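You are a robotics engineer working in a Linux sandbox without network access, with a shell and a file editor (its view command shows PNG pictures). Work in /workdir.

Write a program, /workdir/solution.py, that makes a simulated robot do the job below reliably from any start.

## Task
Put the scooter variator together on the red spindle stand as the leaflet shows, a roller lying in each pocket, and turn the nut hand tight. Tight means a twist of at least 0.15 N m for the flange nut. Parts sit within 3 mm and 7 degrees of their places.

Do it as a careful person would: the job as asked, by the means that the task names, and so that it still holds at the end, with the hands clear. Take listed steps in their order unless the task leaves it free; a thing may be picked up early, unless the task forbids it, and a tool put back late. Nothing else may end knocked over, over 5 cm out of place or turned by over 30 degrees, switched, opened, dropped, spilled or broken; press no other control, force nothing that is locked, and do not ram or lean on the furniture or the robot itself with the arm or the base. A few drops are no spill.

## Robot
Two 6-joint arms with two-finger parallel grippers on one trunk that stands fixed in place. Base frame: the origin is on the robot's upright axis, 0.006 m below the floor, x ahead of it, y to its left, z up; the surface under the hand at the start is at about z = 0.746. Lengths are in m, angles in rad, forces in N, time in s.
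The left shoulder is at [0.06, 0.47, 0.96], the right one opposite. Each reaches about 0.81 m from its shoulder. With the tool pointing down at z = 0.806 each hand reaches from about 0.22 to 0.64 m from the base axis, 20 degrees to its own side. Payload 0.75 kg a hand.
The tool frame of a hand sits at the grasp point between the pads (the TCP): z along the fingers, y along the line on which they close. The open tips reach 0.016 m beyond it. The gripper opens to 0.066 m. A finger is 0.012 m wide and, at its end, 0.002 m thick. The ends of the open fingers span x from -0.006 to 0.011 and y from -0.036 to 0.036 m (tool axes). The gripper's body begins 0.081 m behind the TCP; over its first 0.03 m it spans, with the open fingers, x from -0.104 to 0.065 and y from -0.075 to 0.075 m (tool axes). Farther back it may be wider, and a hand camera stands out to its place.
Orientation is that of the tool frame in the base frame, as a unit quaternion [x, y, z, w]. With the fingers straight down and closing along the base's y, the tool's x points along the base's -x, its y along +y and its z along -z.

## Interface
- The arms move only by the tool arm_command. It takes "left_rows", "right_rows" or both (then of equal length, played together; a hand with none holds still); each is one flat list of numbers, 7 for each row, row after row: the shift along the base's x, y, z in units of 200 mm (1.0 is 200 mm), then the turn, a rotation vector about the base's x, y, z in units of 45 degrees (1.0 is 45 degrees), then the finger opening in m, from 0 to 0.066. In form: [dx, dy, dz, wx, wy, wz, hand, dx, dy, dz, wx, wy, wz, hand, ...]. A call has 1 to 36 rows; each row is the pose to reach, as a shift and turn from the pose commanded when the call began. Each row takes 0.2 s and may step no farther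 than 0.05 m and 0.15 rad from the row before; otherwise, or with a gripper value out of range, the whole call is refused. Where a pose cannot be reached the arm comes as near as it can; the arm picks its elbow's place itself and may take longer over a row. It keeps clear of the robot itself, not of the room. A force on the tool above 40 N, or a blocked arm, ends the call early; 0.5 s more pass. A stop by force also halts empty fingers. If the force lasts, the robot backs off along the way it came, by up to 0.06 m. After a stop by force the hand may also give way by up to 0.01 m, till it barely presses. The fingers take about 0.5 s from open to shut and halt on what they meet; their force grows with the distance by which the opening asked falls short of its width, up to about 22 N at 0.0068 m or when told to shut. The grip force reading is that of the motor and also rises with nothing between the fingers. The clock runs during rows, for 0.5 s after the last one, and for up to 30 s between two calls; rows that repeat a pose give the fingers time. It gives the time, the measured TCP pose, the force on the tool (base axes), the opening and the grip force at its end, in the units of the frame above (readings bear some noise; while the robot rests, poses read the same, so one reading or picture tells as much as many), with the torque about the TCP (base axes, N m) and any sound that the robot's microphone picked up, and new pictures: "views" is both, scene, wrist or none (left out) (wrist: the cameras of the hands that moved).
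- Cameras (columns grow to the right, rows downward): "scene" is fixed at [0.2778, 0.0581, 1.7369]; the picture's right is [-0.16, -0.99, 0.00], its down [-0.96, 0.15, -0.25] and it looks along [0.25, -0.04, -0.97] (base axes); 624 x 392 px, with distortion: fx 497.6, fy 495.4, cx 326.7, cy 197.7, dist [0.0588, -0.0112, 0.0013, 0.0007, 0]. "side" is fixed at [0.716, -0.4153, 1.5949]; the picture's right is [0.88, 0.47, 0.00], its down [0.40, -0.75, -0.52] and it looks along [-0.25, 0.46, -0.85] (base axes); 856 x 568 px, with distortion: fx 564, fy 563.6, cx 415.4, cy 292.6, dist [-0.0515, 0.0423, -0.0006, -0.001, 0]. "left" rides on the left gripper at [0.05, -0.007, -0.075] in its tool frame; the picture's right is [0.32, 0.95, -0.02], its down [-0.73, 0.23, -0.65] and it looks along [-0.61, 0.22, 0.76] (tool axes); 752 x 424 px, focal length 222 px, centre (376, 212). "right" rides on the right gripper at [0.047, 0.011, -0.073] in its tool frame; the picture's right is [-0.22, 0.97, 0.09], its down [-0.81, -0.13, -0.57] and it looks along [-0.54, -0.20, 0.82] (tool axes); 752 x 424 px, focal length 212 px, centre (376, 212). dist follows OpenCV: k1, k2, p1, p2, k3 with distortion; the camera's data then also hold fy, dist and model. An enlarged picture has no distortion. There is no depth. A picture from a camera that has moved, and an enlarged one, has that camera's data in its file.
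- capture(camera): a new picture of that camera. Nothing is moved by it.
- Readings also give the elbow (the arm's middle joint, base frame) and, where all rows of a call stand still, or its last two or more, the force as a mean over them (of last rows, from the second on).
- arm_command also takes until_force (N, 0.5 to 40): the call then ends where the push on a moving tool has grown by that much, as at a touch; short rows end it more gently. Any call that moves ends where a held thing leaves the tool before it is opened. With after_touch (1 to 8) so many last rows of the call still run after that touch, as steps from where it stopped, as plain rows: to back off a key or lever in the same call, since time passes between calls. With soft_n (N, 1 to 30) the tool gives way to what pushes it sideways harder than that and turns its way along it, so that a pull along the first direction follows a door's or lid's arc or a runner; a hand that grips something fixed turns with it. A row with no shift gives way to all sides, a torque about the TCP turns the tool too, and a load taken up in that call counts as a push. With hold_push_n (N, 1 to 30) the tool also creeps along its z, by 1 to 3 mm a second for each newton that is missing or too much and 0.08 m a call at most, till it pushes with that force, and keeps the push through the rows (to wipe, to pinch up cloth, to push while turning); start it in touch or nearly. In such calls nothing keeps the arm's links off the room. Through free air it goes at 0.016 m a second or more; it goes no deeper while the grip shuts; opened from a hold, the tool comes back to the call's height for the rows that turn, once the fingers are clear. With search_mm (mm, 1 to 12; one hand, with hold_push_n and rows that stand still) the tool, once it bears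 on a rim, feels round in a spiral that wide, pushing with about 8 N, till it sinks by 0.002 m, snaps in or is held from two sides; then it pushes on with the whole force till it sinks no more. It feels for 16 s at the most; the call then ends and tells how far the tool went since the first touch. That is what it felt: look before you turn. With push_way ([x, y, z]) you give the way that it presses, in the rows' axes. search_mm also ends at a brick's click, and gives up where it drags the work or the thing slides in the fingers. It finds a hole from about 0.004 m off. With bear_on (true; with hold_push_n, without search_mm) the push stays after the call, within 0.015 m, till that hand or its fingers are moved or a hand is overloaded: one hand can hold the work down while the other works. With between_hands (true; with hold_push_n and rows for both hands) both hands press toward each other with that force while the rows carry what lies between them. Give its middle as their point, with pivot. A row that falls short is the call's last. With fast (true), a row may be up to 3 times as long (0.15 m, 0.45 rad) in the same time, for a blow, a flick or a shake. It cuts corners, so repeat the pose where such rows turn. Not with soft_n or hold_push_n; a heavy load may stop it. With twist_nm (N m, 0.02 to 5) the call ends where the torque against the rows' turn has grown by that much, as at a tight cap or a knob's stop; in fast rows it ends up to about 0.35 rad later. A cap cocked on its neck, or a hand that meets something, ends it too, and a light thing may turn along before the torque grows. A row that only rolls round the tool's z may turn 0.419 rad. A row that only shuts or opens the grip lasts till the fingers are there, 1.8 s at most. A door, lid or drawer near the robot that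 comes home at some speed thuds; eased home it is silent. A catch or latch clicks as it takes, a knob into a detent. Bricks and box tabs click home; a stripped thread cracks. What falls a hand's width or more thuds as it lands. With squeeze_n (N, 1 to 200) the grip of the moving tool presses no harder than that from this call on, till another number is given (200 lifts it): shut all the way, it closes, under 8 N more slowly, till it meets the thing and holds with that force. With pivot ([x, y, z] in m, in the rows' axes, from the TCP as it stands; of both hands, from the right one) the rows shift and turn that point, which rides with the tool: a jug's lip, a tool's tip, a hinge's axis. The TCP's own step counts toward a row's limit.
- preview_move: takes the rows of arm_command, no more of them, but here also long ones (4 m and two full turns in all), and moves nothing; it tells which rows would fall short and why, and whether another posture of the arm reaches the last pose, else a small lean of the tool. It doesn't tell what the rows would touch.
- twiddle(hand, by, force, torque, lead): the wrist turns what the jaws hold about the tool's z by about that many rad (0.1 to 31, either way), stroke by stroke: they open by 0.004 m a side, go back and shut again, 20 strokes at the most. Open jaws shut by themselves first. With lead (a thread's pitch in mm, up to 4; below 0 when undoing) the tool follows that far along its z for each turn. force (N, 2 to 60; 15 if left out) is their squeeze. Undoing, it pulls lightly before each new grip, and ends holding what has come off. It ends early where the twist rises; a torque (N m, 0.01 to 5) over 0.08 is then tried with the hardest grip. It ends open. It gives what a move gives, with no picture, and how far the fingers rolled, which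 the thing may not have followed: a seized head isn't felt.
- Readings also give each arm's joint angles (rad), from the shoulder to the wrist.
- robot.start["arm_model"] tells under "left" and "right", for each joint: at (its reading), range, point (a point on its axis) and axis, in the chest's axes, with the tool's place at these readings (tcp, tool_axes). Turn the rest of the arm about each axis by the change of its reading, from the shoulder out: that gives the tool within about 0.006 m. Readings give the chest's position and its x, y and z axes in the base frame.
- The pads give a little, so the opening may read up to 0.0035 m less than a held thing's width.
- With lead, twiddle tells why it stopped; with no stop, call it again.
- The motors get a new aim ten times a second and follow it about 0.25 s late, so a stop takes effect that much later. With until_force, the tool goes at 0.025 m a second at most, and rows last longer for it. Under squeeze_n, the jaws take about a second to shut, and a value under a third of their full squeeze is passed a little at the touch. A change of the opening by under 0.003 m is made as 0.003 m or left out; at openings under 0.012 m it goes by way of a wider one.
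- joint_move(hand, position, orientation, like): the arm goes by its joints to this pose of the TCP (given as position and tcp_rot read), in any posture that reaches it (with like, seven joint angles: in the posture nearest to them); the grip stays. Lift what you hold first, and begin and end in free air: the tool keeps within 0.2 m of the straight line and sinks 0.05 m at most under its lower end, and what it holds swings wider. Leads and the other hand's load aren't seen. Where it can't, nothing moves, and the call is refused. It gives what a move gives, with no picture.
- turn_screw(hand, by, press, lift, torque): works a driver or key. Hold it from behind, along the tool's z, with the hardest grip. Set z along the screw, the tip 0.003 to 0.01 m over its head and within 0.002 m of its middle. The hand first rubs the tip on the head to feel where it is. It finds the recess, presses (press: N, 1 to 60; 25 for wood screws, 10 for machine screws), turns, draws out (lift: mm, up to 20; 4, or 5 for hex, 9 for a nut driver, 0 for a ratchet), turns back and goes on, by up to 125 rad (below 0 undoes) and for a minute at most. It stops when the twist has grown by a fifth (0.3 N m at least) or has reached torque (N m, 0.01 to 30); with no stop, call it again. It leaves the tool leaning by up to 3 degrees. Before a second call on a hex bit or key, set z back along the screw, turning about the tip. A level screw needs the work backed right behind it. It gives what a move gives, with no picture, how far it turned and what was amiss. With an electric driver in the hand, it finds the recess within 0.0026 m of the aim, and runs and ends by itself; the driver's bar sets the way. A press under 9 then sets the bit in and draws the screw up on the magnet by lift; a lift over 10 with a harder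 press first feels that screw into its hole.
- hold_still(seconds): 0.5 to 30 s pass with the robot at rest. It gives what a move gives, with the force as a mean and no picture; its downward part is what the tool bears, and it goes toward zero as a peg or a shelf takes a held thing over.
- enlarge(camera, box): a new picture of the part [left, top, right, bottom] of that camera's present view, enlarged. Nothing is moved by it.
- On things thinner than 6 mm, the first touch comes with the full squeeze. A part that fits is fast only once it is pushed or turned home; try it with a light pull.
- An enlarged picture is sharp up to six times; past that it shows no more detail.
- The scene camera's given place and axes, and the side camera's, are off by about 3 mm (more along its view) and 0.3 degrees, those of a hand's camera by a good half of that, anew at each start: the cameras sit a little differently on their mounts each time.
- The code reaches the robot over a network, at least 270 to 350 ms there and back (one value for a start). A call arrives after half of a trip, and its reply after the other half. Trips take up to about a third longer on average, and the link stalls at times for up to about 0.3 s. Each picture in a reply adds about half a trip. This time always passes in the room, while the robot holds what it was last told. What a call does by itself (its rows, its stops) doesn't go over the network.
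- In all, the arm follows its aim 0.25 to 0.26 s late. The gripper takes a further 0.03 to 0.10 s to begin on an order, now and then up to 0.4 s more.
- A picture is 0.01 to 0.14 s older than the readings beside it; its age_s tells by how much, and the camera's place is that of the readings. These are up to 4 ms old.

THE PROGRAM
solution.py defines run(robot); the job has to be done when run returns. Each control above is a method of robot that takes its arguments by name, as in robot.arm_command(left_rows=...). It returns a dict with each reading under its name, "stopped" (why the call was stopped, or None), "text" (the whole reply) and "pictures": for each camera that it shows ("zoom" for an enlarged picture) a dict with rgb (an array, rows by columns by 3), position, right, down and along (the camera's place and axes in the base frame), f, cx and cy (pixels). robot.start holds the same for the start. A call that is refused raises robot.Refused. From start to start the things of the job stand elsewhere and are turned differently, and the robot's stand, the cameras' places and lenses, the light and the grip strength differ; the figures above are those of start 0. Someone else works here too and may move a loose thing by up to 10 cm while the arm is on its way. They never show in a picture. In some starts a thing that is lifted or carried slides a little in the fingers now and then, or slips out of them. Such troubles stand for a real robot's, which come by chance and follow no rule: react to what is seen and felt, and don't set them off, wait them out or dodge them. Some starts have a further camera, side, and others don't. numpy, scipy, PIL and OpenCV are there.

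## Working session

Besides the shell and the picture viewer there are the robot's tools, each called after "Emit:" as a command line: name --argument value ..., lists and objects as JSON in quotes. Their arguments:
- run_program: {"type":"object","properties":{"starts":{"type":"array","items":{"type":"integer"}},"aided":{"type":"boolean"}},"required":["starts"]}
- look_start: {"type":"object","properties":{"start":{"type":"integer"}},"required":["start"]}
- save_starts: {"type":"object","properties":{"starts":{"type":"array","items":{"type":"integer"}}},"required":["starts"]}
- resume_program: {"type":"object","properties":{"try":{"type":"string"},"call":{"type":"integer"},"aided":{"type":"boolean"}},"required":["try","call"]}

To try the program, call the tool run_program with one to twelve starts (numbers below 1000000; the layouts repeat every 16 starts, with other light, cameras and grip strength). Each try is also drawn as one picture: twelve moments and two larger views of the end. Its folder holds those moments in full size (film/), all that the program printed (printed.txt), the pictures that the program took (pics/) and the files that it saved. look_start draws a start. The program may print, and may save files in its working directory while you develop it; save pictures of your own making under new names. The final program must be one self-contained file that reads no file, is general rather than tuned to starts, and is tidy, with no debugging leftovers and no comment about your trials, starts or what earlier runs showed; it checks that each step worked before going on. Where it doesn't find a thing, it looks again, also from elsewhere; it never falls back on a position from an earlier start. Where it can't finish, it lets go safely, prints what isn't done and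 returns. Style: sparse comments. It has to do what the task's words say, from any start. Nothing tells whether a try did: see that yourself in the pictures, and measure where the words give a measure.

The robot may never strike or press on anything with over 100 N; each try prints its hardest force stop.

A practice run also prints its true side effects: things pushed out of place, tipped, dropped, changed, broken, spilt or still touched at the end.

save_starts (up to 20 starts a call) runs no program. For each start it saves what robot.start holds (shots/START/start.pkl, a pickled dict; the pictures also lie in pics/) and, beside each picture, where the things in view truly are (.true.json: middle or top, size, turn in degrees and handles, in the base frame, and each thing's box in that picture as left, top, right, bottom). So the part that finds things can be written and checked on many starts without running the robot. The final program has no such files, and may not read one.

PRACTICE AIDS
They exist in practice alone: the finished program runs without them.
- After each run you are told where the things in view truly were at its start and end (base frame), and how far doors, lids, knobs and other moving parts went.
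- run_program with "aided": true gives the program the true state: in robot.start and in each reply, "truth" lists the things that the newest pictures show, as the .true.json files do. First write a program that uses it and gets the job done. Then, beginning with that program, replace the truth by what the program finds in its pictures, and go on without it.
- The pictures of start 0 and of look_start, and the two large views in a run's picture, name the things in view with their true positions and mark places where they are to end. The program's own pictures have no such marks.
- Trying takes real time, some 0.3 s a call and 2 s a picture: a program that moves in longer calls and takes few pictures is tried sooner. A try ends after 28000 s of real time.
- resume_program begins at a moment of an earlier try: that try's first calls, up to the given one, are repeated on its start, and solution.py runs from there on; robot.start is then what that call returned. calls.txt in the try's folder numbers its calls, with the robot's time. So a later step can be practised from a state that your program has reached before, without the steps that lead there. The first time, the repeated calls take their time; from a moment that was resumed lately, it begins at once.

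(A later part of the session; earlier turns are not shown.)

```bash
cd /workdir && cat src/d_vision.py src/g_survey.py
```

```text
# ---------------------------------------------------------------- pictures

SPREADS = (12, 10, 8, 8, 6, 5, 4, 3, 3, 2, 2, 1.5, 1.5, 1.5)


class View:
    """A pinhole picture; its camera pose T may be given in any frame."""

    BINS = 12

    def __init__(self, picture, T=None):
        self.rgb = np.ascontiguousarray(picture['rgb'])
        self.h, self.w = self.rgb.shape[:2]
        self.f, self.c = picture['f'], np.array([picture['cx'], picture['cy']]) - 0.5
        self.T = camera_pose(picture) if T is None else T
        self.blockers = []
        self._tensor, self._maps = None, {}

    @property
    def eye(self):
        return self.T[:3, 3]

    def project(self, X):
        Y = (np.asarray(X) - self.eye) @ self.T[:3, :3]
        return self.f * Y[..., :2] / np.maximum(Y[..., 2:], 1e-4) + self.c

    def depth(self, X):
        return (np.asarray(X) - self.eye) @ self.T[:3, 2]

    def ray(self, uv):
        return self.T[:3, :3] @ np.r_[(np.asarray(uv) - self.c) / self.f, 1]

    def on_level(self, uv, z):
        ray = self.ray(uv)
        return self.eye + ray * (z - self.eye[2]) / ray[2]

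    def apart(self, a, b):
        """The distance of two points across the line of sight."""
        return norm(self.project(a) - self.project(b)) * self.depth(a) / self.f

    def inside(self, uv, margin=3):
        return (uv.min(-1) > margin) & (uv[..., 0] < self.w - 1 - margin) & (uv[..., 1] < self.h - 1 - margin)

    def clear(self, X):
        free = self.depth(X) > 0.01
        for shape, T in self.blockers:
            free[free] = ~shape.hides(apply(inv(T), X[free]), apply(inv(T), self.eye))
        return free

    def shown(self, shape, T, margin=3):
        X, D = shape.edges(apply(inv(T), self.eye))
        W = apply(T, X)
        ok = self.inside(self.project(W), margin)
        ok[ok] = self.clear(W[ok])
        return X[ok], D[ok]

    def outline(self, X, D, T):
        W = apply(T, X)
        uv = self.project(W)
        t = unit(self.project(W + 1e-5 * D @ T[:3, :3].T) - uv)
        return W, uv, np.c_[-t[:, 1], t[:, 0]]

    @property
    def tensor(self):
        """Colour structure tensor, in units of the faintest edge that stands out of the grain."""
        if self._tensor is None:
            img = cv2.GaussianBlur(np.sqrt(self.rgb.astype(np.float32) + 8), (0, 0), 1.0)
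            gx, gy = cv2.Scharr(img, -1, 1, 0, scale=1 / 32), cv2.Scharr(img, -1, 0, 1, scale=1 / 32)
            total = np.ones((1, 3), np.float32)
            J = cv2.merge([cv2.transform(a * b, total) for a, b in ((gx, gx), (gx, gy), (gy, gy))])
            grain = np.sqrt(np.median(J[::4, ::4, 0] + J[::4, ::4, 2]))
            self._tensor = J / np.float32(np.hypot(2.2 * grain, 0.07) ** 2)
        return self._tensor

    def nearest_edges(self, uv, normal, spread):
        """For each point, the offset along its normal to the likeliest edge, and how clear that edge is."""
        reach = int(2.5 * spread) + 2
        steps = np.arange(-reach, reach + 1, dtype=np.float32)
        n = normal.astype(np.float32)
        nx, ny = n[:, :1], n[:, 1:]
        at = uv.astype(np.float32)
        J = cv2.remap(self.tensor, at[:, :1] + nx * steps, at[:, 1:] + ny * steps, cv2.INTER_LINEAR)
        across = J[..., 0] * nx * nx + 2 * J[..., 1] * nx * ny + J[..., 2] * ny * ny
        along = J[..., 0] + J[..., 2] - across
        r = np.sqrt(np.maximum(across, 0))
        before, mid, after = r[:, :-2], r[:, 1:-1], r[:, 2:]
        peak = (mid > before) & (mid >= after) & (mid > 0.7) & (across > 4 * along)[:, 1:-1]
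        offset = steps[1:-1] + peak * (after - before) / np.maximum(2 * (2 * mid - before - after), 1e-6)
        clarity = peak * mid * mid / (mid * mid + 1)
        best = np.argmax(clarity * mid ** 0.2 * np.exp(-0.5 * (offset / spread) ** 2), axis=1)
        rows = np.arange(len(uv))
        return offset[rows, best], clarity[rows, best]

    def edge_maps(self, cell):
        """Per edge direction, a map (one value for each cell of pixels) of nearness to such an edge."""
        if cell not in self._maps:
            a, b, c = cv2.split(self.tensor)
            size = np.sqrt(cv2.magnitude(a - c, 2 * b))
            y, x = np.nonzero(size[1:-1, 1:-1] > 0.9)
            y, x = y + 1, x + 1
            angle, s = 0.5 * np.arctan2(2 * b[y, x], a[y, x] - c[y, x]), size[y, x]
            dx, dy = np.rint(np.cos(angle)).astype(int), np.rint(np.sin(angle)).astype(int)
            ridge = (s >= size[y + dy, x + dx]) & (s >= size[y - dy, x - dx])
            y, x, angle, s = y[ridge], x[ridge], angle[ridge], s[ridge]
            maps = np.zeros((self.BINS, self.h // cell + 1, self.w // cell + 1), np.float32)
            where = angle / np.pi * self.BINS
            for step in (-1, 0, 1):
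                k = np.rint(where).astype(int) + step
                value = s * s / (s * s + 2) * np.clip(1.75 - 1.25 * np.abs(k - where), 0, 1)
                np.maximum.at(maps, (k % self.BINS, y // cell, x // cell), value)
            for m in maps:
                near = cv2.dilate(m, np.ones((3, 3), np.uint8))
                m[:] = np.maximum(m, np.maximum(0.75 * near, 0.3 * cv2.dilate(near, np.ones((3, 3), np.uint8))))
            self._maps[cell] = maps - 0.5 * maps.mean(0)
        return self._maps[cell]

    def slide(self, uv, normal, reach, cell):
        """How well an outline matches at each shift of up to reach cells."""
        maps = self.edge_maps(cell)
        bins = np.rint(np.arctan2(normal[:, 1], normal[:, 0]) / np.pi * self.BINS).astype(int) % self.BINS
        size = 2 * reach + 1
        total = np.zeros((size, size), np.float32)
        H, W = maps.shape[1:]
        for k, (x, y) in zip(bins.tolist(), (np.floor((uv + 0.5) / cell).astype(int) - reach).tolist()):
            x0, y0, x1, y1 = max(x, 0), max(y, 0), min(x + size, W), min(y + size, H)
            if x0 < x1 and y0 < y1:
                total[y0 - y:y1 - y, x0 - x:x1 - x] += maps[k, y0:y1, x0:x1]
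        return total / max(len(uv), 1)

    def colours(self, X):
        uv = self.project(X)
        ok = self.inside(uv)
        ok[ok] = self.clear(X[ok])
        x, y = np.rint(uv[ok]).astype(int).T
        return self.rgb[y, x].astype(float)


def camera_pose(picture):
    axes = np.array([picture['right'], picture['down'], picture['along']], float).T
    return pose(Rotation.from_matrix(axes).as_matrix(), picture['position'])


def enlarge(robot, camera, whole, centre, radius):
    """The enlarged picture round a ball, for a camera whose whole view is given."""
    half = np.clip(radius * whole.f / max(whole.depth(centre), 0.02), whole.h / 12, whole.h / 2)
    half = np.array([half * whole.w / whole.h, half])
    middle = np.clip(whole.project(centre), half, [whole.w, whole.h] - half)
    return robot.enlarge(camera=camera, box=np.rint([*(middle - half), *(middle + half)]).astype(int).tolist())['pictures']['zoom']


def search(view, shape, guesses, reach, count=3):
    """The best matches as (score, pose) when each guessed pose is slid across the picture by up to reach."""
    found = []
    for T in guesses:
        centre = apply(T, shape.centre)
        depth = view.depth(centre)
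        if depth < 0.02:
            continue
        px = view.f / depth
        cell = int(np.clip(round(shape.radius * px / 18), 2, 6))
        X, D = view.shown(shape, T, -reach * px)
        if len(X) < 12:
            continue
        _, uv, normal = view.outline(X, D, T)
        pick = np.unique(uv // (2 * cell) @ [1, 4096], return_index=True)[1]
        pick = np.sort(pick)[np.linspace(0, len(pick) - 1, min(len(pick), 160)).astype(int)]
        cells = int(min(reach * px, view.w) / cell) + 1
        score = view.slide(uv[pick], normal[pick], cells, cell)
        for _ in range(count):
            y, x = np.unravel_index(np.argmax(score), score.shape)
            ray = view.ray(view.project(centre) + (np.array([x, y]) - cells) * cell)
            found.append((float(score[y, x]), shifted(T, view.eye + ray * depth - centre)))
            score[max(y - 2, 0):y + 3, max(x - 2, 0):x + 3] = -1
    return sorted(found, key=lambda item: -item[0])


class Fit:
    """A pose and how well its edges agree with the picture."""

    def __init__(self, T):
        self.T = T
        self.count, self.share = 0, 0.0   # edge points that show, and their share of all
        self.score = self.closure = 0.0   # mean agreement, overall and on the outline's weakest side
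        self.support = -np.inf            # pixels of edge that agree, less those that do not

    @property
    def quality(self):
        return self.score + self.closure

    def judge(self, view, X, D):
        _, uv, normal = view.outline(X, D, self.T)
        agree = edge_terms(view, X, D, self.T, 1.5)[3]
        blur = MM * view.f / max(view.depth(self.T[:3, 3]), 0.02)
        length = 2.5 * blur / np.exp(-0.5 * cdist(uv, uv, 'sqeuclidean') / blur ** 2).sum(1)
        sides = np.array([toward(a * DEG)[:2] for a in range(0, 360, 30)]).T
        out = uv @ sides
        weight = length[:, None] * (normal @ sides) ** 4 * (out - out.min(0)) ** 2 + 1e-9
        self.count, self.score = len(X), float(length @ agree / length.sum())
        self.closure, self.support = float((agree @ weight / weight.sum(0)).min()), float(length @ (agree - 0.3))


def stiffness(shift, turn, R=np.eye(3)):
    """Information matrix of a pose known to these spreads along and about the axes R."""
    B = np.kron(np.eye(2), R)
    return B @ np.diag(1 / np.r_[np.broadcast_to(shift, 3), np.broadcast_to(turn, 3)] ** 2) @ B.T


def edge_terms(view, X, D, T, spread):
    """Rows (Jacobian, offset, weight, agreement) that pull the model's edges onto the picture's."""
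    W, uv, normal = view.outline(X, D, T)
    offset, clarity = view.nearest_edges(uv, normal, spread)
    slope = np.c_[normal * view.f, -((uv - view.c) * normal).sum(1)] / view.depth(W)[:, None]
    slope = slope @ view.T[:3, :3].T
    weight = clarity / (1 + (offset / (0.6 * spread)) ** 2) ** 2
    return np.c_[slope, np.cross(W - T[:3, 3], slope)], offset, weight, clarity * np.exp(-0.5 * (offset / 1.2) ** 2)


def refine(view, shape, T, prior, about=None):
    """Fits the pose to the picture's edges, tied to the pose about by the information matrix prior."""
    about = T if about is None else about
    for i, spread in enumerate(SPREADS):
        if i % 5 == 0:
            X, D = view.shown(shape, T)
            if len(X) < 8:
                return Fit(T)
        J, offset, weight, _ = edge_terms(view, X, D, T, spread)
        weight = weight / (0.8 * spread) ** 2
        T = moved(T, np.linalg.solve(J.T @ (J * weight[:, None]) + prior, J.T @ (weight * offset) + prior @ gap(T, about)))
    fit = Fit(T)
    fit.judge(view, X, D)
    fit.share = len(X) / max(len(shape.edges(apply(inv(T), view.eye))[0]), 1)
    return fit


def locate(view, shape, guesses, reach, prior, tries=4, plausible=lambda fit: True):
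    """The best plausible fit within reach of any of the guessed poses."""
    fits = [refine(view, shape, T, prior) for _, T in search(view, shape, guesses, reach, 2)[:tries]]
    return max(filter(plausible, fits), key=lambda fit: fit.support, default=Fit(guesses[0]))


# ---------------------------------------------------------------- finding things

def redness(colours):
    """A measure that tells the stand's red from wood in warm or cold light."""
    r, g, b = np.moveaxis(colours.astype(float), -1, 0)
    return (r - g - np.maximum(g - b, 0)) / (r + g + b + 30)


def red_patches(view, level):
    """Middles of the red patches within reach on a level, those most like the stand's base in area first."""
    red, found = redness(cv2.GaussianBlur(view.rgb, (0, 0), 1)), []
    for least in (0.07, 0.11, 0.18):
        for outline in cv2.findContours(np.uint8(red > least), cv2.RETR_EXTERNAL, cv2.CHAIN_APPROX_SIMPLE)[0]:
            corners = cv2.convexHull(outline)[:, 0]
            if cv2.contourArea(corners) > 200 and all(view.ray(uv)[2] < -0.2 for uv in corners):
                m = cv2.moments(np.float32([view.on_level(uv, level)[:2] / MM for uv in corners]))
                found.append((abs(np.log(m['m00'] / 120 ** 2)), np.r_[np.array([m['m10'], m['m01']]) / m['m00'] * MM, level]))
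    points = [point for _, point in sorted(found, key=lambda item: item[0]) if point[0] < 0.75]
    return [p for i, p in enumerate(points) if all(apart(p, other) > 0.02 for other in points[:i])]


def upright(up):
    """The turn that points a part's direction up."""
    return rot(EX * np.pi) if up[2] < -0.999 else turn_onto(up, EZ)


def resting_turns(kind):
    """The ways in which a part may be turned: lying flat, and leaning across an edge."""
    flat = [rot(EZ * a * DEG) for a in SPINS[kind]]
    leans = {'sheave': (9, 18, 30), 'plate': (9, 20, 35), 'spacer': (20, 35), 'nut': (20, 35), 'piece': (25,),
             'boss': (20, 70), 'roller': (65,)}[kind]
    leaning = [rot(toward(a * DEG) * lean * DEG) @ R for lean in leans
               for a in range(0, 360, 15 if kind in ROUND else 45) for R in flat]
    ups = [up for up in RESTS[kind] if up[2] < 1] + [unit(np.array([0, y, 1])) for y in (-2, 2) if kind == 'piece']
    flat += [rot(EZ * a * DEG) @ upright(up) for up in ups for a in range(0, 180 if kind in ROUND else 360, 12)]
    return flat, leaning


def busy_spots(view, level, radius):
    """Points on a level round which sharp edges run in several directions, the busiest first."""
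    size = radius * view.f / view.depth(view.on_level((view.w / 2, view.h / 2), level)) / 4
    strength = view.tensor[..., :1] + view.tensor[..., 2:]
    small = cv2.resize(view.tensor * strength / (strength ** 2 + 4), None, fx=0.25, fy=0.25, interpolation=cv2.INTER_AREA)
    a, b, c = cv2.split(cv2.GaussianBlur(small, (0, 0), 0.65 * size, borderType=cv2.BORDER_CONSTANT))
    busy = (a + c - cv2.magnitude(a - c, 2 * b)) / 2
    y, x = np.nonzero((busy == cv2.dilate(busy, np.ones((5, 5), np.uint8))) & (busy > np.percentile(busy, 30) + 0.08 / size))
    points = [view.on_level((4 * x[i] + 1.5, 4 * y[i] + 1.5), level) for i in np.argsort(-busy[y, x])]
    return [point for point in points if view.clear(point[None])[0]]


def coloured_like(kind, colours):
    """Which of the colours such a part may have."""
    r, g, b = colours.T
    top = colours.max(1)
    tint = 1 - colours.min(1) / (top + 1)
    if kind == 'roller':
        return (b > 1.3 * r + 8) & (b > 1.1 * g)
    if kind == 'plate':
        return ((b < 0.78 * g) | (top > 240)) & (g > 0.66 * r) & (r > 0.85 * g)
    if kind in ('boss', 'nut'):
        return (top < 150) & (tint * top < 0.28 * top + 8)
    return (tint < 0.38) & (top > {'piece': 130, 'spacer': 90, 'sheave': 30}[kind])


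def colour_share(view, kind, X):
    colours = view.colours(X)
    return coloured_like(kind, colours).mean() if len(colours) else 0.0


def full_blue(view):
    """The mask of the rollers' blue, without its dim reflections."""
    colours = cv2.blur(view.rgb, (3, 3)).reshape(-1, 3).astype(float)
    depth = (colours[:, 2] - colours[:, 0]) * coloured_like('roller', colours)
    return (depth > 0.5 * np.percentile(np.r_[depth[depth > 60], 100], 70)).reshape(view.h, view.w)


def body_points(shape):
    rng = np.random.default_rng(0)
    return (rng.choice(shape.points, 400) + 4 * rng.choice(shape.points, 400)) / 5


def recognise(view, kind, shape, point, floor, reach):
    """The fit of a part that rests on a floor, or a board's height above it, near the line of sight to a point."""
    def resting(R):
        height = -((shape.points - shape.centre) @ R[2]).min()
        return pose(R, view.on_level(view.project(point), floor + 0.006 + height) - R @ shape.centre)

    def plausible(fit):
        foot = apply(fit.T, shape.points)[:, 2].min() - floor
        return fit.share > 0.45 and -0.014 < foot < 0.024 and colour_share(view, kind, apply(fit.T, body)) > least

    def best(turns, give):
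        return locate(view, shape, list(map(resting, turns)), reach, stiffness(0.006, [give, give, 10 * DEG]), 6, plausible)

    body, least = body_points(shape), 0.2 if kind in ('roller', 'plate') else 0.5   # brass ends; mirrored light
    if colour_share(view, kind, point + (body - shape.centre) * (1 + reach / shape.radius / 2)) < least / 5:
        return Fit(None)
    flat_turns, leaning_turns = resting_turns(kind)
    flat = best(flat_turns, 0.3 * DEG)
    if flat.quality > 1.45:
        return flat
    leaning = best(leaning_turns, 8 * DEG)
    return leaning if leaning.support > 1.12 * flat.support else flat


def silhouette(view, X, margin):
    """The mask of the points' hull in the picture, grown by a margin (m)."""
    mask = np.zeros((view.h, view.w), np.uint8)
    hull = cv2.convexHull(np.rint(view.project(X)).astype(np.int32))
    cv2.fillConvexPoly(mask, hull, 1)
    cv2.polylines(mask, [hull], True, 1, int(2 * margin * view.f / view.depth(X[0])) + 1)
    return mask > 0
```

```bash
cd /workdir && cat src/e_arm.py; cat exp/off.py exp/ed.py picof.py mont.py tr.sh sb.sh
```

```text
# ---------------------------------------------------------------- the arms

JOINTS = [0, 1, 3, 4, 5, 6]
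DOWN = np.diag([-1.0, 1, -1])
TIP = np.array([3.3, 0, 16.3]) * MM
WIDE = 0.066
HAND = [((-32, 32), (-75, 75), (-200, -81)), ((32, 66), (-28, 28), (-95, -74)), ((-112, -32), (-28, 28), (-135, -95))]
HAND_CORNERS = np.array([(x, y, z) for xs, ys, zs in HAND for x in xs for y in ys for z in zs]) * MM


class Trouble(Exception):
    """A step did not work out."""


class Stopped(Trouble):
    """The robot ended a move early."""


class Defeat(Exception):
    """The job cannot be finished."""


def attitude(yaw, tilt=0.0):
    """Fingers down and leaning toward yaw by tilt; the camera sits on the side opposite to yaw."""
    return rot(EZ * yaw) @ rot(-EY * tilt) @ DOWN


def finger_shape(opening, grow=-0.1):
    s = Shape(1, 2)
    for half in (np.eye(3), MIRROR):
        out = np.array([0, opening / 2 / MM, 0])
        tip = np.array([(8.24, 0, 16.44), (-1.6, -0.1, 16.22), (8.22, 1.79, 16.44), (-1.6, 1.79, 16.22)]) + out
        root = np.array([(23.86, 8.74, -65), (-30.63, 8.07, -65), (24.63, 37.74, -65), (-30.63, 37.74, -65)]) + out
        s.line([tip[0], tip[1], (tip[1] + root[1]) / 2], half)
        s.line([tip[2], 0.6 * tip[2] + 0.4 * root[2]], half)
        s.solid(np.vstack([tip, root]), half, grow)
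        s.box((10, 27.5), out[1] + np.array([6.5, 38]), (-64, -46), half, grow)
    return s


def hand_shape(opening):
    s = finger_shape(opening)
    for box in HAND:
        s.box(*box)
    return s


def reading_pose(reply, side):
    return pose(Rotation.from_quat(reply[side + '_tcp_rot']).as_matrix(), reply[side + '_position'])


class Chain:
    def __init__(self, start, side):
        model = start['arm_model'][side]
        chest = pose(Rotation.from_matrix(np.array(start['chest axes']).T).as_matrix(), start['chest position'])
        self.at, self.limits = np.array(model['at'])[JOINTS], np.array(model['range'])[JOINTS]
        self.points = apply(chest, np.array(model['point'])[JOINTS])
        self.axes = unit(np.array(model['axis'])[JOINTS] @ chest[:3, :3].T)
        self.home = chest @ pose(Rotation.from_matrix(np.array(model['tool_axes']).T).as_matrix(), model['tcp'])
        self.shoulder, self.wrist = self.points[1], apply(inv(self.home), self.points[4])
        self.reach = norm(self.points[2] - self.points[1]) + norm(self.points[4] - self.points[2])

    def frames(self, q):
        R, p, axes, points = np.eye(3), np.zeros(3), [], []
        for axis, point, angle in zip(self.axes, self.points, q - self.at):
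            axes.append(R @ axis)
            points.append(R @ point + p)
            R = R @ rot(axis * angle)
            p = points[-1] - R @ point
        return pose(R, p) @ self.home, np.array(axes), np.array(points)

    def fk(self, q):
        return self.frames(q)[0]

    def jacobian(self, q):
        T, axes, points = self.frames(q)
        return np.vstack([np.cross(axes, T[:3, 3] - points).T, axes.T])

    def ik(self, T, q):
        for _ in range(30):
            miss = gap(self.fk(q), T)
            if np.abs(miss).max() < 1e-5:
                break
            J = self.jacobian(q)
            step = np.linalg.solve(J.T @ J + 1e-5 * np.eye(6), J.T @ miss)
            q = q + step / max(1, np.abs(step).max() / 0.4)
        return q

    def solve(self, T):
        """The elbow-up posture for a pose."""
        before, after = (heading(apply(A, self.wrist) - self.shoulder) for A in (self.home, T))
        q = np.array([self.at[0] + self.axes[0, 2] * wrap(after - before), 0.6, 1.2, 0, 1.2, 0])
        A, axes, _ = self.frames(q)
        across = A[:3, :3].T @ turn_onto(T[:3, 2], A[:3, 2]) @ T[:3, 0]
        q[5] = heading(across) * (axes[5] @ A[:3, 2])
        return wrap(self.ik(T, q))


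class Arm:
    """One arm. Poses are where the tool truly is, as far as the calibration knows; q are joint readings."""

    FRICTION = np.array([2.4, 14.5, 5.5, 1.7, 2.5, 1.8]) * 1e-3
    SAG = np.array([0, 39, 24, 0, 45, 0]) * 1e-3
    SCATTER = np.array([0.5, 1.5, 2.5, 1.2, 2.0, 2.0]) * 1e-3
    BREAKAWAY = np.array([0.5, 0.5, 3, 3, 8, 6]) * 1e-3
    SUBSETS = np.array([[bool(k >> j & 1) for j in range(6)] for k in range(1, 64)])

    def __init__(self, robot, side):
        self.robot, self.side, self.sign = robot, side, 1 if side == 'left' else -1
        self.chain = Chain(robot.start, side)
        self.offsets, self.shift, self.bend = np.zeros(6), np.zeros(3), np.eye(4)
        self.trim, self.friction = np.zeros(6), self.FRICTION.copy()
        self.order, self.grip, self.aim, self.adrift = WIDE, 0.0, reading_pose(robot.start, side), True
        self.note(robot.start)
        self.given_mount = inv(reading_pose(robot.start, side)) @ camera_pose(robot.start['pictures'][side])
        self.mount, self.pictures = self.given_mount, 1

    def note(self, reply):
        self.reply, self.opening = reply, reply[self.side + '_opening']
        self.q = self.chain.ik(reading_pose(reply, self.side), np.array(reply[self.side + '_joint angles'])[JOINTS])

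    def pose_at(self, q):
        return shifted(self.chain.fk(q + self.offsets) @ self.bend, self.shift)

    @property
    def T(self):
        return self.pose_at(self.q)

    @property
    def holding(self):
        return self.grip > 0 and abs(self.opening - self.grip) < 0.0035

    @property
    def twist(self):
        """The torque with which the tool turns what it holds about its z."""
        return -float(self.T[:3, 2] @ self.reply[self.side + '_moment'])

    def joints_for(self, T, near=None):
        T = shifted(T, -self.shift) @ inv(self.bend)
        return (self.chain.solve(T) if near is None else self.chain.ik(T, near + self.offsets)) - self.offsets

    def slack(self, T):
        """How much farther the wrist could reach."""
        return self.chain.reach - norm(apply(T, self.chain.wrist) - self.shift - self.chain.shoulder)

    def bearing(self, point):
        return heading(point - self.chain.shoulder)

    def reaches(self, T):
        if self.slack(T) < 0.012:
            return False
        q = self.joints_for(T)
        low, high = self.chain.limits.T
        spare = np.array([0.1, 0.02, 0.1, 0.1, 0.1, 0.15])
        return bool(norm(gap(self.pose_at(q), T)) < 1e-3 and q[4] > 0.2 and abs(q[3]) < 1.3
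                    and np.all((q > low + spare) & (q < high - spare)))

    def lead(self, q, way):
        """The aim that brings the joints to q against gravity and friction when they come the given way."""
        return q + self.SAG * self.chain.jacobian(q)[2] + self.trim + way * self.friction

    def sync(self):
        """Gives the robot a known aim, from which the rows count. A stopped or shortened move leaves it unknown."""
        self.trim, self.friction = np.zeros(6), self.FRICTION.copy()
        aim = self.chain.fk(self.lead(self.q, 0))
        self.note(self.robot.joint_move(hand=self.side, position=aim[:3, 3].tolist(),
                                        orientation=Rotation.from_matrix(aim[:3, :3]).as_quat().tolist(),
                                        like=np.insert(self.q, 2, 0).tolist()))
        self.aim, self.adrift = aim, bool(self.reply['stopped'])

    def command(self, aims, **options):
        rows, last = [], self.aim
        for aim in aims:
            step = gap(last, aim)
            n = int(max(norm(step[:3]) / 0.048, norm(step[3:]) / 0.145)) + 1
            rows += [moved(last, step * k / n) for k in range(1, n)] + [aim]
            last = aim
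        for i in range(0, len(rows), 36):
            batch = rows[i:i + 36]
            flat = [np.r_[gap(self.aim, aim) / np.repeat([0.2, 45 * DEG], 3), self.order] for aim in batch]
            self.note(self.robot.arm_command(**{self.side + '_rows': np.ravel(flat).round(9).tolist()}, **options))
            self.aim, self.adrift = batch[-1], self.adrift or 'out of reach' in self.reply['text']
            if self.reply['stopped']:
                self.aim, self.adrift = reading_pose(self.reply, self.side), True
                raise Stopped(self.reply['stopped'])
            if self.grip and not self.holding:
                raise Trouble('the fingers have lost their hold')

    def follow(self, path, learn=True, way=None, **options):
        ways = np.clip(np.diff([self.q] + path, axis=0) * len(path) / 0.004, -1, 1) if way is None else [way]
        self.command([self.chain.fk(self.lead(q, w)) for q, w in zip(path, ways)], **options)
        if learn:
            miss = np.clip(path[-1] - self.q, -0.012, 0.012)
            self.trim = np.clip(self.trim + 0.25 * miss, -0.03, 0.03)
            self.friction = np.clip(self.friction + 0.12 * miss * ways[-1], 0.4 * self.FRICTION, 1.4 * self.FRICTION)

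    def line(self, T, step=0.012, **options):
        A, path = self.T, [self.q]
        way = gap(A, T)
        n = int(max(norm(way[:3]) / step, norm(way[3:]) / 0.1)) + 1
        for k in range(1, n + 1):
            path.append(self.joints_for(moved(A, way * k / n), path[-1]))
        self.follow(path[1:], **options)

    def swing(self, T, step=0.026):
        """Goes straight through free air, easing in and out, and turns the tool the way its joints allow."""
        start, way, path = self.T[:3, 3], self.joints_for(T) - self.q, []
        n = int(max(norm(T[:3, 3] - start) / step, np.abs(way).max() / 0.09)) + 2
        for share in np.sin(np.pi / 2 * np.arange(1, n + 1) / n) ** 2:
            q = self.q + way * share
            A = pose(self.pose_at(q)[:3, :3], start + (T[:3, 3] - start) * share)
            path.append(self.joints_for(self.within_reach(A, 0.01), q))
        self.follow(path)

    def within_reach(self, T, slack=0.02):
        while self.slack(T) < slack:
            T = shifted(T, -0.002 * toward(self.bearing(T[:3, 3])))
        return T

    def nudge(self, miss, tolerance):
        """Corrects a small miss with those joints that do it with the least scatter."""
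        J, miss = self.chain.jacobian(self.q + self.offsets) / tolerance[:, None], miss / tolerance
        scatter = (J ** 2).sum(0) * self.SCATTER ** 2
        steps = np.zeros(self.SUBSETS.shape)
        for step, used in zip(steps, self.SUBSETS):
            A = J[:, used]
            step[used] = np.linalg.solve(A.T @ A + 0.002 * np.diag((A ** 2).sum(0)), A.T @ miss)
        step = steps[np.argmin(((steps @ J.T - miss) ** 2).sum(1) + self.SUBSETS @ scatter)]
        self.follow([self.q + step], way=np.clip(step / self.BREAKAWAY, -1, 1))

    def settle(self, T, across=0.6 * MM, height=1.2 * MM, turn=1.0 * DEG, tries=12):
        tolerance = np.array([across, across, height, turn, turn, turn])
        for _ in range(tries):
            miss = gap(self.T, T)
            if np.all(np.abs(miss) < tolerance):
                return
            if norm(miss[:3]) > 0.004 or norm(miss[3:]) > 5 * DEG:
                self.line(T, 0.004)
            else:
                self.nudge(miss, tolerance)

    def jaws(self, opening):
        self.order, self.grip = float(np.clip(opening, 0, WIDE)), 0.0
        self.command([self.aim] * 2)

    def roll(self, angle, pitch=0.0, **options):
        angles = np.linspace(0, angle, int(abs(angle) / 0.14) + 3)[1:]
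        self.command([self.aim @ spun(a, pitch * a / (2 * np.pi)) for a in angles], **options)

    def look(self, centre, radius):
        """An enlarged picture of a ball in the room from the hand's camera."""
        whole = View(self.robot.start['pictures'][self.side], self.T @ self.mount)
        picture = enlarge(self.robot, self.side, whole, centre, radius)
        camera = camera_pose(picture)
        drift = gap(self.given_mount, inv(reading_pose(self.reply, self.side)) @ camera)
        if norm(drift[:3]) < MM:
            self.pictures += 1
            self.given_mount = moved(self.given_mount, drift / self.pictures)
        self.q = self.chain.ik(camera @ inv(self.given_mount), self.q)
        view = View(picture, self.T @ self.mount)
        view.blockers = [(finger_shape(self.opening, 0.7), self.T)]
        return view

    def find_mount(self):
        """Corrects the camera's place on the hand by the edges of the fingers."""
        view = self.look(apply(self.T, (0, 0, -0.005)), 0.028)
        view.T, view.blockers = self.given_mount, []
        fingers = finger_shape(self.opening, -0.4)
        fingers.points = fingers.points - view.eye
        fingers.hulls = []
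        given = pose(None, view.eye)
        prior = stiffness(1.5 * MM, 0.15 * DEG)
        starts = [shifted(given, view.T[:3, :3] @ (x, y, 0) * MM) for x in (-2.5, 0, 2.5) for y in (-2.5, 0, 2.5)]
        fit = max((refine(view, fingers, T, prior, given) for T in starts), key=lambda f: f.score)
        if fit.score > 0.6:
            self.mount = given @ inv(fit.T) @ view.T
        return fit.score > 0.6
import glob,pickle,sys,json,os
exec(''.join(open(f).read() for f in sorted(glob.glob('/workdir/src/*.py'))))
np.set_printoptions(precision=2,suppress=True,linewidth=200)
def trace(*a):pass
class Fake:
    def __init__(s,n):s.start=pickle.load(open('/workdir/shots/%d/start.pkl'%n,'rb'))
def loadpic(f):
    p=json.load(open(f+'.json'));p['rgb']=cv2.imread(f+'.png')[...,::-1];return p
NAMES={'drive boss':'boss','sliding sheave':'sheave','blue roller':'roller','ramp plate':'plate','slide piece':'piece','spacer':'spacer','flange nut':'nut'}
def tiles(d):
    D=pickle.load(open(d+'/tiles.pkl','rb'));V=[]
    for t in D['tiles']:
        v=View(dict(rgb=cv2.imdecode(t['png'],1),f=t['f'],cx=t['c'][0]+.5,cy=t['c'][1]+.5),t['T']);v.blockers=[(finger_shape(t['opening'],.7),t['tool'])];v.side=t['side'];V.append(v)
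    return D,V
import io,subprocess
def state(pattern):
    class Un(pickle.Unpickler):
        def persistent_load(s,n):return None if n=='robot' else globals()[n]
    job,pics=Un(open(sorted(glob.glob(pattern))[-1],'rb')).load();job.rescale(job.scale);return job
def view_of(arm,run,call,opening=WIDE):
    f=subprocess.check_output(['python3','/workdir/picof.py',run,str(call)],cwd='/workdir').decode().strip()
    p=loadpic('/workdir/'+f[:-4]);q=arm.chain.solve(camera_pose(p)@inv(arm.given_mount));arm.q=q
    v=View(p,arm.T@arm.mount);v.blockers=[(finger_shape(opening,.7),arm.T)];return v
import re
_M={}
def picfile(d,call):
    if d not in _M:
        z=sorted(glob.glob(d+'/pics/*_zoom.png'),key=lambda f:int(f.split('/')[-1].split('_')[0]))
        _M[d]=dict(zip([int(l.split()[0]) for l in open(d+'/calls.txt') if l.split()[-1]=='enlarge'],z))
    return _M[d][call]
def at(d,call,opening=WIDE):
    fs=sorted(glob.glob(d+'/state_*'));f=([f for f in fs if int(f.split('state_')[1][:4])<=call] or fs[:1])[-1];job=state(f)
    p=loadpic(picfile(d,call)[:-4]);C=camera_pose(p)
    j0={s:json.load(open(d+'/pics/000_%s.json'%s)) for s in('left','right')}
    side=p.get('camera') or p.get('of')
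    def odd(a):
        T=C@inv(a.given_mount);return abs(wrap(heading(-T[:3,0])-a.bearing(T[:3,3])))
    arm=next(a for a in job.arms if a.side==side) if side in('left','right') else min(job.arms,key=odd)
    arm.q=arm.chain.solve(C@inv(arm.given_mount));v=View(p,arm.T@arm.mount);v.blockers=[(finger_shape(opening,.7),arm.T)]
    return job,arm,v
def vec(s):return np.array(s.split(),float)
def sub(f,a,b):
    f='/workdir/'+f;s=open(f).read();assert s.count(a)==1,(f,s.count(a),a);open(f,'w').write(s.replace(a,b))
def between(f,a,b,new):
    f='/workdir/'+f;s=open(f).read();i=s.index(a);j=s.index(b,i+1) if b else len(s);open(f,'w').write(s[:i]+new+s[j:])
import sys,glob
# picof.py run_start call... -> picture files of these enlarge calls
d='runs/'+sys.argv[1].replace('_','_start')
calls=[l.split() for l in open(d+'/calls.txt')]
z=sorted(glob.glob(d+'/pics/*_zoom.png'),key=lambda f:int(f.split('/')[-1].split('_')[0]))
e=[int(c[0]) for c in calls if c[-1]=='enlarge']
if len(e)!=len(z):print('mismatch',len(e),len(z),file=sys.stderr)
m=dict(zip(e,z))
print(*[m[int(c)] for c in sys.argv[2:] if int(c) in m])
import cv2,numpy as np,sys
def mont(ims,cols,w,out='pics/a.png',h=None):
    h=h or int(w*424/752);o=[]
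    for im in ims:
        if isinstance(im,str):im=cv2.imread(im)
        k=min(w/im.shape[1],h/im.shape[0]);im=cv2.resize(im,None,fx=k,fy=k,interpolation=cv2.INTER_AREA if k<1 else cv2.INTER_CUBIC)
        c=np.zeros((h,w,3),np.uint8);c[:im.shape[0],:im.shape[1]]=im[:h,:w];o.append(c)
    while len(o)%cols:o.append(np.zeros_like(o[0]))
    cv2.imwrite(out,np.vstack([np.hstack(o[i:i+cols]) for i in range(0,len(o),cols)]))
if __name__=='__main__':mont(sys.argv[3:],int(sys.argv[1]),int(sys.argv[2]))
#!/bin/bash
# tr.sh run_start from to [width]
awk -v a=$2 -v b=$3 '$1>=a && $1<=b' /workdir/runs/${1/_/_start}/trace.txt | sed 's/  */ /g' | cut -c1-${4:-125}
#!/bin/bash
for d in /workdir/runs/$1_start*; do echo -n "${d##*start}: "; grep SETBACK $d/trace.txt | sed -e 's/ SETBACK /:/' -e 's/stopped in row [0-9]* ([a-z]* hand): //' -e 's/; the commanded.*//' -e 's/the //g' -e 's/ is not where it was/ gone/' -e 's/ does not sit in its place/ unseated/' -e 's/held thing left tool/SLIP/' -e 's/grip missed/missed/' -e 's/ does not go in/ stuck/' | cut -c1-40 | tr '\n' ',' ; echo; done
```

```bash
cd /workdir && cat src/a_geom.py src/b_shape.py src/c_parts.py; ./tr.sh 021_120 0 2000 | grep -E "seen|=====|cal " | cut -c1-140 | head -80
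```

```text
"""Builds the scooter variator on its stand, guided by edge models fitted to the cameras' pictures."""
from contextlib import suppress
from functools import partial
from itertools import product

import cv2
import numpy as np
from scipy.optimize import least_squares
from scipy.spatial import ConvexHull
from scipy.spatial.distance import cdist
from scipy.spatial.transform import Rotation

MM = 1e-3
DEG = np.pi / 180
EX, EY, EZ = np.eye(3)


# ---------------------------------------------------------------- geometry

def unit(v):
    return v / np.maximum(np.linalg.norm(v, axis=-1, keepdims=True), 1e-12)


def norm(v):
    return float(np.linalg.norm(v))


def rot(v):
    return cv2.Rodrigues(np.array(v, float))[0]


def rotvec(R):
    return Rotation.from_matrix(R).as_rotvec()


def pose(R=None, p=(0, 0, 0)):
    T = np.eye(4)
    if R is not None:
        T[:3, :3] = R
    T[:3, 3] = p
    return T


def inv(T):
    return pose(T[:3, :3].T, -T[:3, :3].T @ T[:3, 3])


def apply(T, X):
    return np.asarray(X) @ T[:3, :3].T + T[:3, 3]


def shifted(T, d):
    return pose(T[:3, :3], T[:3, 3] + d)


def moved(T, step):
    return pose(rot(step[3:6]) @ T[:3, :3], T[:3, 3] + step[:3])


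def gap(A, B):
    """The step (shift, turn) that takes pose A to pose B."""
    return np.r_[B[:3, 3] - A[:3, 3], rotvec(B[:3, :3] @ A[:3, :3].T)]


def spun(angle, z=0.0):
    return pose(rot(EZ * angle), EZ * z)


def angle_between(a, b):
    return float(np.arctan2(norm(np.cross(a, b)), np.dot(a, b)))


def turn_onto(a, b):
    return rot(unit(np.cross(a, b)) * angle_between(a, b))


def apart(a, b):
    """The distance of two points as seen from above."""
    return norm(a[:2] - b[:2])


def heading(v):
    return float(np.arctan2(v[1], v[0]))


def toward(angle):
    return np.array([np.cos(angle), np.sin(angle), 0.0])


def wrap(a, period=2 * np.pi):
    return (a + period / 2) % period - period / 2


# ---------------------------------------------------------------- edge models

class Shape:
    """A rigid thing as sampled edges and as bodies that hide edges. Built in mm, kept in m."""

    def __init__(self, scale, spacing):
        self.k, self.spacing = scale * MM, spacing
        self.points, self.tangents = np.zeros((0, 3)), np.zeros((0, 3))
        self.lathes, self.limbs, self.hulls = [], [], []

    def add(self, points, tangents):
        self.points = np.vstack([self.points, points * self.k])
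        self.tangents = np.vstack([self.tangents, tangents])
        self.centre = (self.points.min(0) + self.points.max(0)) / 2
        self.radius = float(np.linalg.norm(self.points - self.centre, axis=1).max())

    def line(self, corners, R=np.eye(3)):
        corners = np.array(corners, float) @ R.T
        for a, b in zip(corners, corners[1:]):
            n = max(1, round(norm(b - a) / self.spacing))
            self.add(a + np.outer((np.arange(n) + 0.5) / n, b - a), np.tile(unit(b - a), (n, 1)))

    def circle(self, r, z, keep=None):
        a = np.linspace(0, 2 * np.pi, max(36, round(2 * np.pi * r / self.spacing)), endpoint=False)
        points = np.c_[r * np.cos(a), r * np.sin(a), np.full(len(a), z)]
        kept = keep(points) if keep else slice(None)
        self.add(points[kept], np.c_[-np.sin(a), np.cos(a), 0 * a][kept])

    def lathe(self, profile, smooth=(), keep=None):
        """A body turned from a counter-clockwise (r, z) outline; corners listed in smooth show no edge."""
        p = np.array(profile, float)
        side = unit(np.roll(p, -1, 0) - p)
        inward = np.c_[-side[:, 1], side[:, 0]]
        core = p + 0.1 * unit(inward + np.roll(inward, 1, 0))
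        self.lathes.append((np.c_[core, np.roll(core, -1, 0)], keep))
        for i, ((r, z), (r1, z1)) in enumerate(zip(p, np.roll(p, -1, 0))):
            if r > 0 and i not in smooth:
                self.circle(r, z, keep)
            if r == r1 and z1 - z > 4:
                n = max(3, round((z1 - z) / min(self.spacing, 2)))
                self.limbs += [(r * self.k, (z + (z1 - z) * (j + 0.5) / n) * self.k) for j in range(n)]

    def solid(self, corners, R=np.eye(3), grow=-0.1):
        planes = np.unique(ConvexHull(np.array(corners, float) @ R.T).equations.round(7), axis=0)
        self.hulls.append(planes - [0, 0, 0, grow])

    def box(self, xs, ys, zs, R=np.eye(3), grow=-0.1):
        self.solid([(x, y, z) for x in xs for y in ys for z in zs], R, grow)

    def hides(self, X, eye):
        """Which of the points X this shape hides from the eye (both in its own frame)."""
        X, D = X / self.k, (eye - X) / self.k
        hidden = np.zeros(len(X), bool)
        with np.errstate(all='ignore'):
            for planes in self.hulls:
                height, rate = X @ planes[:, :3].T + planes[:, 3], D @ planes[:, :3].T
                t = -height / rate
                first = np.where(rate < 0, t, 0).max(1)
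                hidden |= np.maximum(first, 0) < np.minimum(np.where(rate >= 0, t, 1).min(1), 1)
            xx, xd, dd = [(a[:, :2] * b[:, :2]).sum(1)[:, None] for a, b in ((X, X), (X, D), (D, D))]
            for cones, keep in self.lathes:
                r0, z0, r1, z1 = cones.T
                dz = np.where(np.abs(z1 - z0) < 0.01, 0.01, z1 - z0)
                u0, u1 = (X[:, 2:] - z0) / dz, D[:, 2:] / dz
                m0, m1 = r0 + (r1 - r0) * u0, (r1 - r0) * u1
                a, b, c = dd - m1 * m1, xd - m0 * m1, xx - m0 * m0
                root = np.sqrt(b * b - a * c)
                for t in ((-b - root) / a, (-b + root) / a):
                    u = u0 + u1 * t
                    i, j = np.nonzero((t > 0) & (t < 1) & (u >= 0) & (u <= 1))
                    hidden[i[keep(X[i] + D[i] * t[i, j, None])] if keep else i] = True
        return hidden

    def edges(self, eye):
        """Points and tangents of the edges and outlines that show from the eye (own frame)."""
        X, D = self.points, self.tangents
        away = np.hypot(eye[0], eye[1])
        limbs = np.array([limb for limb in self.limbs if 1.1 * limb[0] < away])
        if len(limbs):
            r, z = limbs.T
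            for sign in (-1, 1):
                a = heading(eye) + sign * np.arccos(r / away)
                X = np.vstack([X, np.c_[r * np.cos(a), r * np.sin(a), z]])
                D = np.vstack([D, np.tile(EZ, (len(r), 1))])
        shown = ~self.hides(X, eye) & (np.abs((unit(eye - X) * D).sum(1)) < 0.97)
        return X[shown], D[shown]

    def distance(self, X):
        """A lower bound of how far the points keep from this shape's solids."""
        return min((X / self.k @ planes[:, :3].T + planes[:, 3]).max(1).min() for planes in self.hulls) * self.k


class Group:
    """Several shapes, each with its pose, seen as one. Veils hide edges but show none."""

    def __init__(self, members, veils=()):
        self.members, self.veils = members, list(veils)
        shape, T = members[0]
        self.centre, self.radius = apply(T, shape.centre), shape.radius

    def hides(self, X, eye, but=None):
        hidden = np.zeros(len(X), bool)
        for i, (shape, T) in enumerate(self.members + self.veils):
            if i != but:
                hidden[~hidden] = shape.hides(apply(inv(T), X[~hidden]), apply(inv(T), eye))
        return hidden

    def edges(self, eye):
        found = []
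        for i, (shape, T) in enumerate(self.members):
            X, D = shape.edges(apply(inv(T), eye))
            X, D = apply(T, X), D @ T[:3, :3].T
            shown = ~self.hides(X, eye, i)
            found.append((X[shown], D[shown]))
        return tuple(map(np.vstack, zip(*found)))


# ---------------------------------------------------------------- the parts (drawing sizes, mm)

NOMINAL_SCALE = 0.96
MIRROR = np.diag([1.0, -1, 1])


def spindle_shape(scale):
    s = Shape(scale, 3)
    s.lathe([(0, 17.3), (18, 17.3), (18, 25), (7, 25), (7, 79.8), (5.9, 80.3), (5.9, 94.1), (5, 96), (0, 96)],
            smooth=(5,))
    return s


def stand_shape(scale):
    s = spindle_shape(scale)
    s.box((-62.5, 62.5), (-62.5, 62.5), (4.4, 15.8))
    for k in range(4):
        for z in (4.4, 15.8):
            s.line([(62.5, -58, z), (62.5, 58, z)], rot(EZ * k * 90 * DEG))
    return s


def bush_shape(scale, outer, inner, height, outer_bevel, inner_bevel):
    s = Shape(scale, 1.3)
    a, b = outer_bevel, inner_bevel
    s.lathe([(inner + b, 0), (outer - a, 0), (outer, a), (outer, height - a), (outer - a, height),
             (inner + b, height), (inner, height - b), (inner, b)])
    return s


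def sheave_shape(scale):
    """One of its ribs stands on the x axis."""
    s = Shape(scale, 2.5)
    s.lathe([(12.1, 0), (16.2, 0), (54, 10.1), (54, 13.2), (50.9, 13.2), (50.9, 34), (47.3, 34), (47.3, 13),
             (16.2, 13), (16.21, 32), (12.1, 32)], smooth=(7, 8))
    for k in range(6):
        R = rot(EZ * (30 + 60 * k) * DEG)
        for half in (R, R @ MIRROR):
            for y in (7.43, 10.57):
                s.line([(20, y, 25), (44, y, 25)], half)
            s.box((15, 46), (7.43, 10.57), (11, 25), half)
        s.line([(46.9, -6, 27), (46.9, 6, 27)], R)
    s.spacing = 1.5
    for k in range(3):
        R = rot(EZ * 120 * k * DEG)
        for y in (-1.55, 1.55):
            s.line([(38.95, y, 24), (38.95, y, 46), (47.9, y, 46), (47.9, y, 34)], R)
        s.box((38.95, 47.9), (-1.55, 1.55), (11, 46), R)
    return s


def roller_shape(scale):
    s = Shape(scale, 1.0)
    s.lathe([(2.15, -7), (6.8, -7), (8.4, -7), (9, -6.4), (9, 6.4), (8.4, 7), (6.8, 7), (2.15, 7)])
    return s


def plate_shape(scale):
    """One of its notches lies on the x axis."""
    def beside_notch(P):
        a, r = wrap(np.arctan2(P[:, 1], P[:, 0]), 120 * DEG), np.hypot(P[:, 0], P[:, 1])
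        return (np.abs(r * np.sin(a)) > 6.55) | (r * np.cos(a) < 33.75)

    s = Shape(scale, 1.8)
    s.lathe([(7.08, 0), (44.5, 0), (44.5, 2.5), (13, 2.5), (13, 15.5), (12.5, 16), (7.08, 16)], keep=beside_notch)
    for k in range(3):
        for z in (0, 2.5):
            s.line([(44, -6.44, z), (33.85, -6.44, z), (33.85, 6.44, z), (44, 6.44, z)], rot(EZ * 120 * k * DEG))
    return s


def piece_shape(scale):
    """Its slot opens along x."""
    s = Shape(scale, 0.8)
    for half in (np.eye(3), MIRROR):
        s.line([(-6, 0, 16), (-6, 9.5, 16), (5, 9.5, 16), (5, 1.8, 16), (-1.95, 1.8, 16), (-1.95, 0, 16)], half)
        for x in (-6, 5):
            s.line([(x, 9.5, 16), (x, 9.5, 8), (x, 6, 8), (x, 6, 1)], half)
        s.line([(-6, 9.5, 8), (5, 9.5, 8)], half)
        s.line([(-6, 6, 1), (5, 6, 1)], half)
        s.line([(5, 1.8, 16), (5, 1.8, 1)], half)
        s.line([(-6, 0, 0), (-6, 5, 0)], half)
        s.box((-6, 5), (1.8, 9.5), (8, 16), half)
        s.box((-6, 5), (1.8, 6), (0, 16), half)
    s.box((-6, -1.95), (-6, 6), (0, 16))
    return s


def nut_shape(scale):
    """One of its flats faces along x."""
    s = Shape(scale, 1.0)
    s.lathe([(6.32, 0), (12.5, 0), (12.5, 1.45), (9.3, 1.45), (9.2, 11.5), (6.32, 11.5)], smooth=(3, 4))
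    for k in range(6):
        R = rot(EZ * 60 * k * DEG)
        s.line([(9.53, -5.5, 11.5), (9.53, 5.5, 11.5), (9.53, 5.5, 1.5), (9.53, -5.5, 1.5)], R)
        s.box((6.6, 9.53), (-5.5, 5.5), (0, 11.5), R)
    return s


def part_shapes(scale):
    return {'stand': stand_shape(scale), 'spindle': spindle_shape(scale),
            'boss': bush_shape(scale, 12, 7.15, 35, 1, 1), 'sheave': sheave_shape(scale),
            'roller': roller_shape(scale), 'plate': plate_shape(scale), 'piece': piece_shape(scale),
            'spacer': bush_shape(scale, 13, 7.11, 9, 0.42, 0.82), 'nut': nut_shape(scale)}


COUNTS = {'boss': 1, 'sheave': 1, 'roller': 6, 'plate': 1, 'piece': 3, 'spacer': 1, 'nut': 1}   # in the leaflet's order
LARGE = ('sheave', 'plate')
ROUND = ('boss', 'roller', 'spacer')
# Height of each seat on the stand, and the heights above it at which the part has to enter something.
LEVEL = {'boss': 25, 'sheave': 25, 'roller': 47, 'plate': 57.7, 'piece': 52.2, 'spacer': 73.7, 'nut': 82.7}
ENTRIES = {'boss': [71], 'sheave': [71, 35], 'roller': [12], 'plate': [38.3, 22.3], 'piece': [19.3, 8],
           'spacer': [22.3, 6.3], 'nut': [13.3]}
# Where the fingertips pinch a part, how wide it is there and how far (degrees) the fingers may lean as it goes in.
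PINCH = {'boss': (0, 0, 27), 'sheave': (0, 0, 27), 'roller': (0, 0, 0), 'plate': (0, 0, 10), 'piece': (-0.5, 0, 11.5),
         'spacer': (0, 0, 5), 'nut': (0, 0, 6)}
WIDTH = {'boss': 24, 'sheave': 32.4, 'roller': 14, 'plate': 26, 'piece': 19, 'spacer': 26, 'nut': 19}
LEAN = {'boss': 42, 'sheave': 20, 'roller': 20, 'plate': 38, 'piece': 15, 'spacer': 30, 'nut': 3}
# The part's own directions that can point up at rest, the one for fitting first, and its distinct turns about that.
RESTS = {'boss': [EZ, EX], 'sheave': [EZ], 'roller': [EX, EZ], 'plate': [EZ], 'spacer': [EZ, EX],
         'piece': [EZ, EX, -EX, EY, -EY, -EZ], 'nut': [EZ, unit(np.array([1, 0, -0.28])), -EZ]}
SPINS = {'boss': [0], 'sheave': range(0, 120, 8), 'roller': [0], 'plate': range(0, 120, 12),
         'piece': range(0, 360, 15), 'spacer': [0], 'nut': range(0, 60, 15)}
# How far (degrees) a part may lean when it is let go on the table.
ROCK = {'boss': 12, 'sheave': 0, 'roller': 12, 'plate': 0, 'piece': 12, 'spacer': 24, 'nut': 30}
PITCH = 1.25 * MM
13 cal 1.867 0.9599 [488.5 51.5 743. ]
17 cal 3.996 0.9892 [491.2 49.8 733.3]
38 cal 4.559 0.9866 [307.6 -7.9 734.1]
40 cal 5.721 0.9924 [308.3 -8.7 733.4]
43 cal 6.252 0.9916 [308.1 -7.9 733.6]
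48 cal 6.714 0.9918 [308.1 -7.5 733.9]
51 cal 10.42 0.9914 [307.6 -7.1 735.2]
54 cal 10.94 0.9903 [307.7 -7.2 735.4]
58 seen sheave 1.44 [432.3 294.4 765.8] 0.1207 []
61 seen boss 1.54 [472.8 169. 759.9] 0.1763 []
62 seen nut 1.573 [538.8 208.7 746.5] 0.2193 []
63 seen spacer 1.04 [539.5 248.8 747.4] 0.05713 []
70 seen roller 1.286 [ 504.7 -124. 751. ] 90 []
75 seen plate 1.48 [599.1 350. 750.6] 0.9014 []
76 seen spacer 1.473 [538.9 249.1 747.6] 0.1061 [('spacer', 1.04)]
83 cal 12.61 0.9902 [309.7 -8.8 735.4]
86 cal 12.87 0.991 [310. -8.8 735. ]
91 cal 13.15 0.9906 [310.1 -8.8 735.3]
94 cal 15.2 0.9908 [309.5 -9. 735.4]
97 cal 15.63 0.9912 [309.5 -9. 735.3]
103 seen roller 1.46 [ 424. -155.5 750.5] 90.04 []
104 seen roller 1.552 [ 514.4 -167.1 751.3] 89.97 []
105 seen roller 1.395 [ 436.2 -186.5 751.1] 89.99 []
106 seen roller 1.357 [ 476. -111.4 750.3] 90.01 []
107 seen roller 1.174 [ 425.8 -109. 752.9] 90.08 []
109 seen piece 1.276 [ 464.7 -261.1 755.7] 0.03764 []
110 seen piece 1.128 [ 516.7 -228.4 756.7] 0.1055 []
114 seen piece 1.275 [ 518.3 -228.2 755.2] 0.05915 [('piece', 1.13)]
131 ===== boss 1.54
173 ===== sheave 1.44
215 ===== roller 1.46
253 ===== roller 1.357
281 ===== roller 1.395
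309 ===== roller 1.286
336 ===== roller 1.552
361 ===== roller 1.174
394 ===== plate 1.48
433 ===== piece 1.276
470 ===== piece 1.275
546 seen piece 1.731 [288.5 -42.5 799.2] 0.02028 [('piece', 1.2)]
547 seen piece 1.734 [288.5 -42.4 798.8] 0.02019 [('piece', 1.2)]
630 seen piece 1.697 [288.6 -42.5 799.6] 0.04843 [('piece', 1.2)]
631 seen piece 1.727 [288.7 -42.4 799. ] 0.01068 [('piece', 1.2)]
```

```bash
cd /workdir && python3 mont.py 2 752 $(python3 picof.py 021_120 100 102 108 109 112 113) && awk '$1>=98 && $1<=125' runs/021_start120/calls.txt | tr '\n' ';'
```

```text
98 287.2 s arm_command;99 290.5 s arm_command;100 291.0 s enlarge;101 307.4 s arm_command;102 307.7 s enlarge;103 310.0 s enlarge;104 313.2 s enlarge;105 316.9 s enlarge;106 321.3 s enlarge;107 325.4 s enlarge;108 331.2 s enlarge;109 334.4 s enlarge;110 337.7 s enlarge;111 349.2 s arm_command;112 349.6 s enlarge;113 351.3 s enlarge;114 354.5 s enlarge;115 366.1 s arm_command;116 366.4 s enlarge;117 369.2 s enlarge;118 383.5 s arm_command;119 383.8 s enlarge;120 388.1 s enlarge;121 391.1 s enlarge;122 397.2 s enlarge;123 400.5 s enlarge;124 404.7 s enlarge;125 416.6 s arm_command;
```

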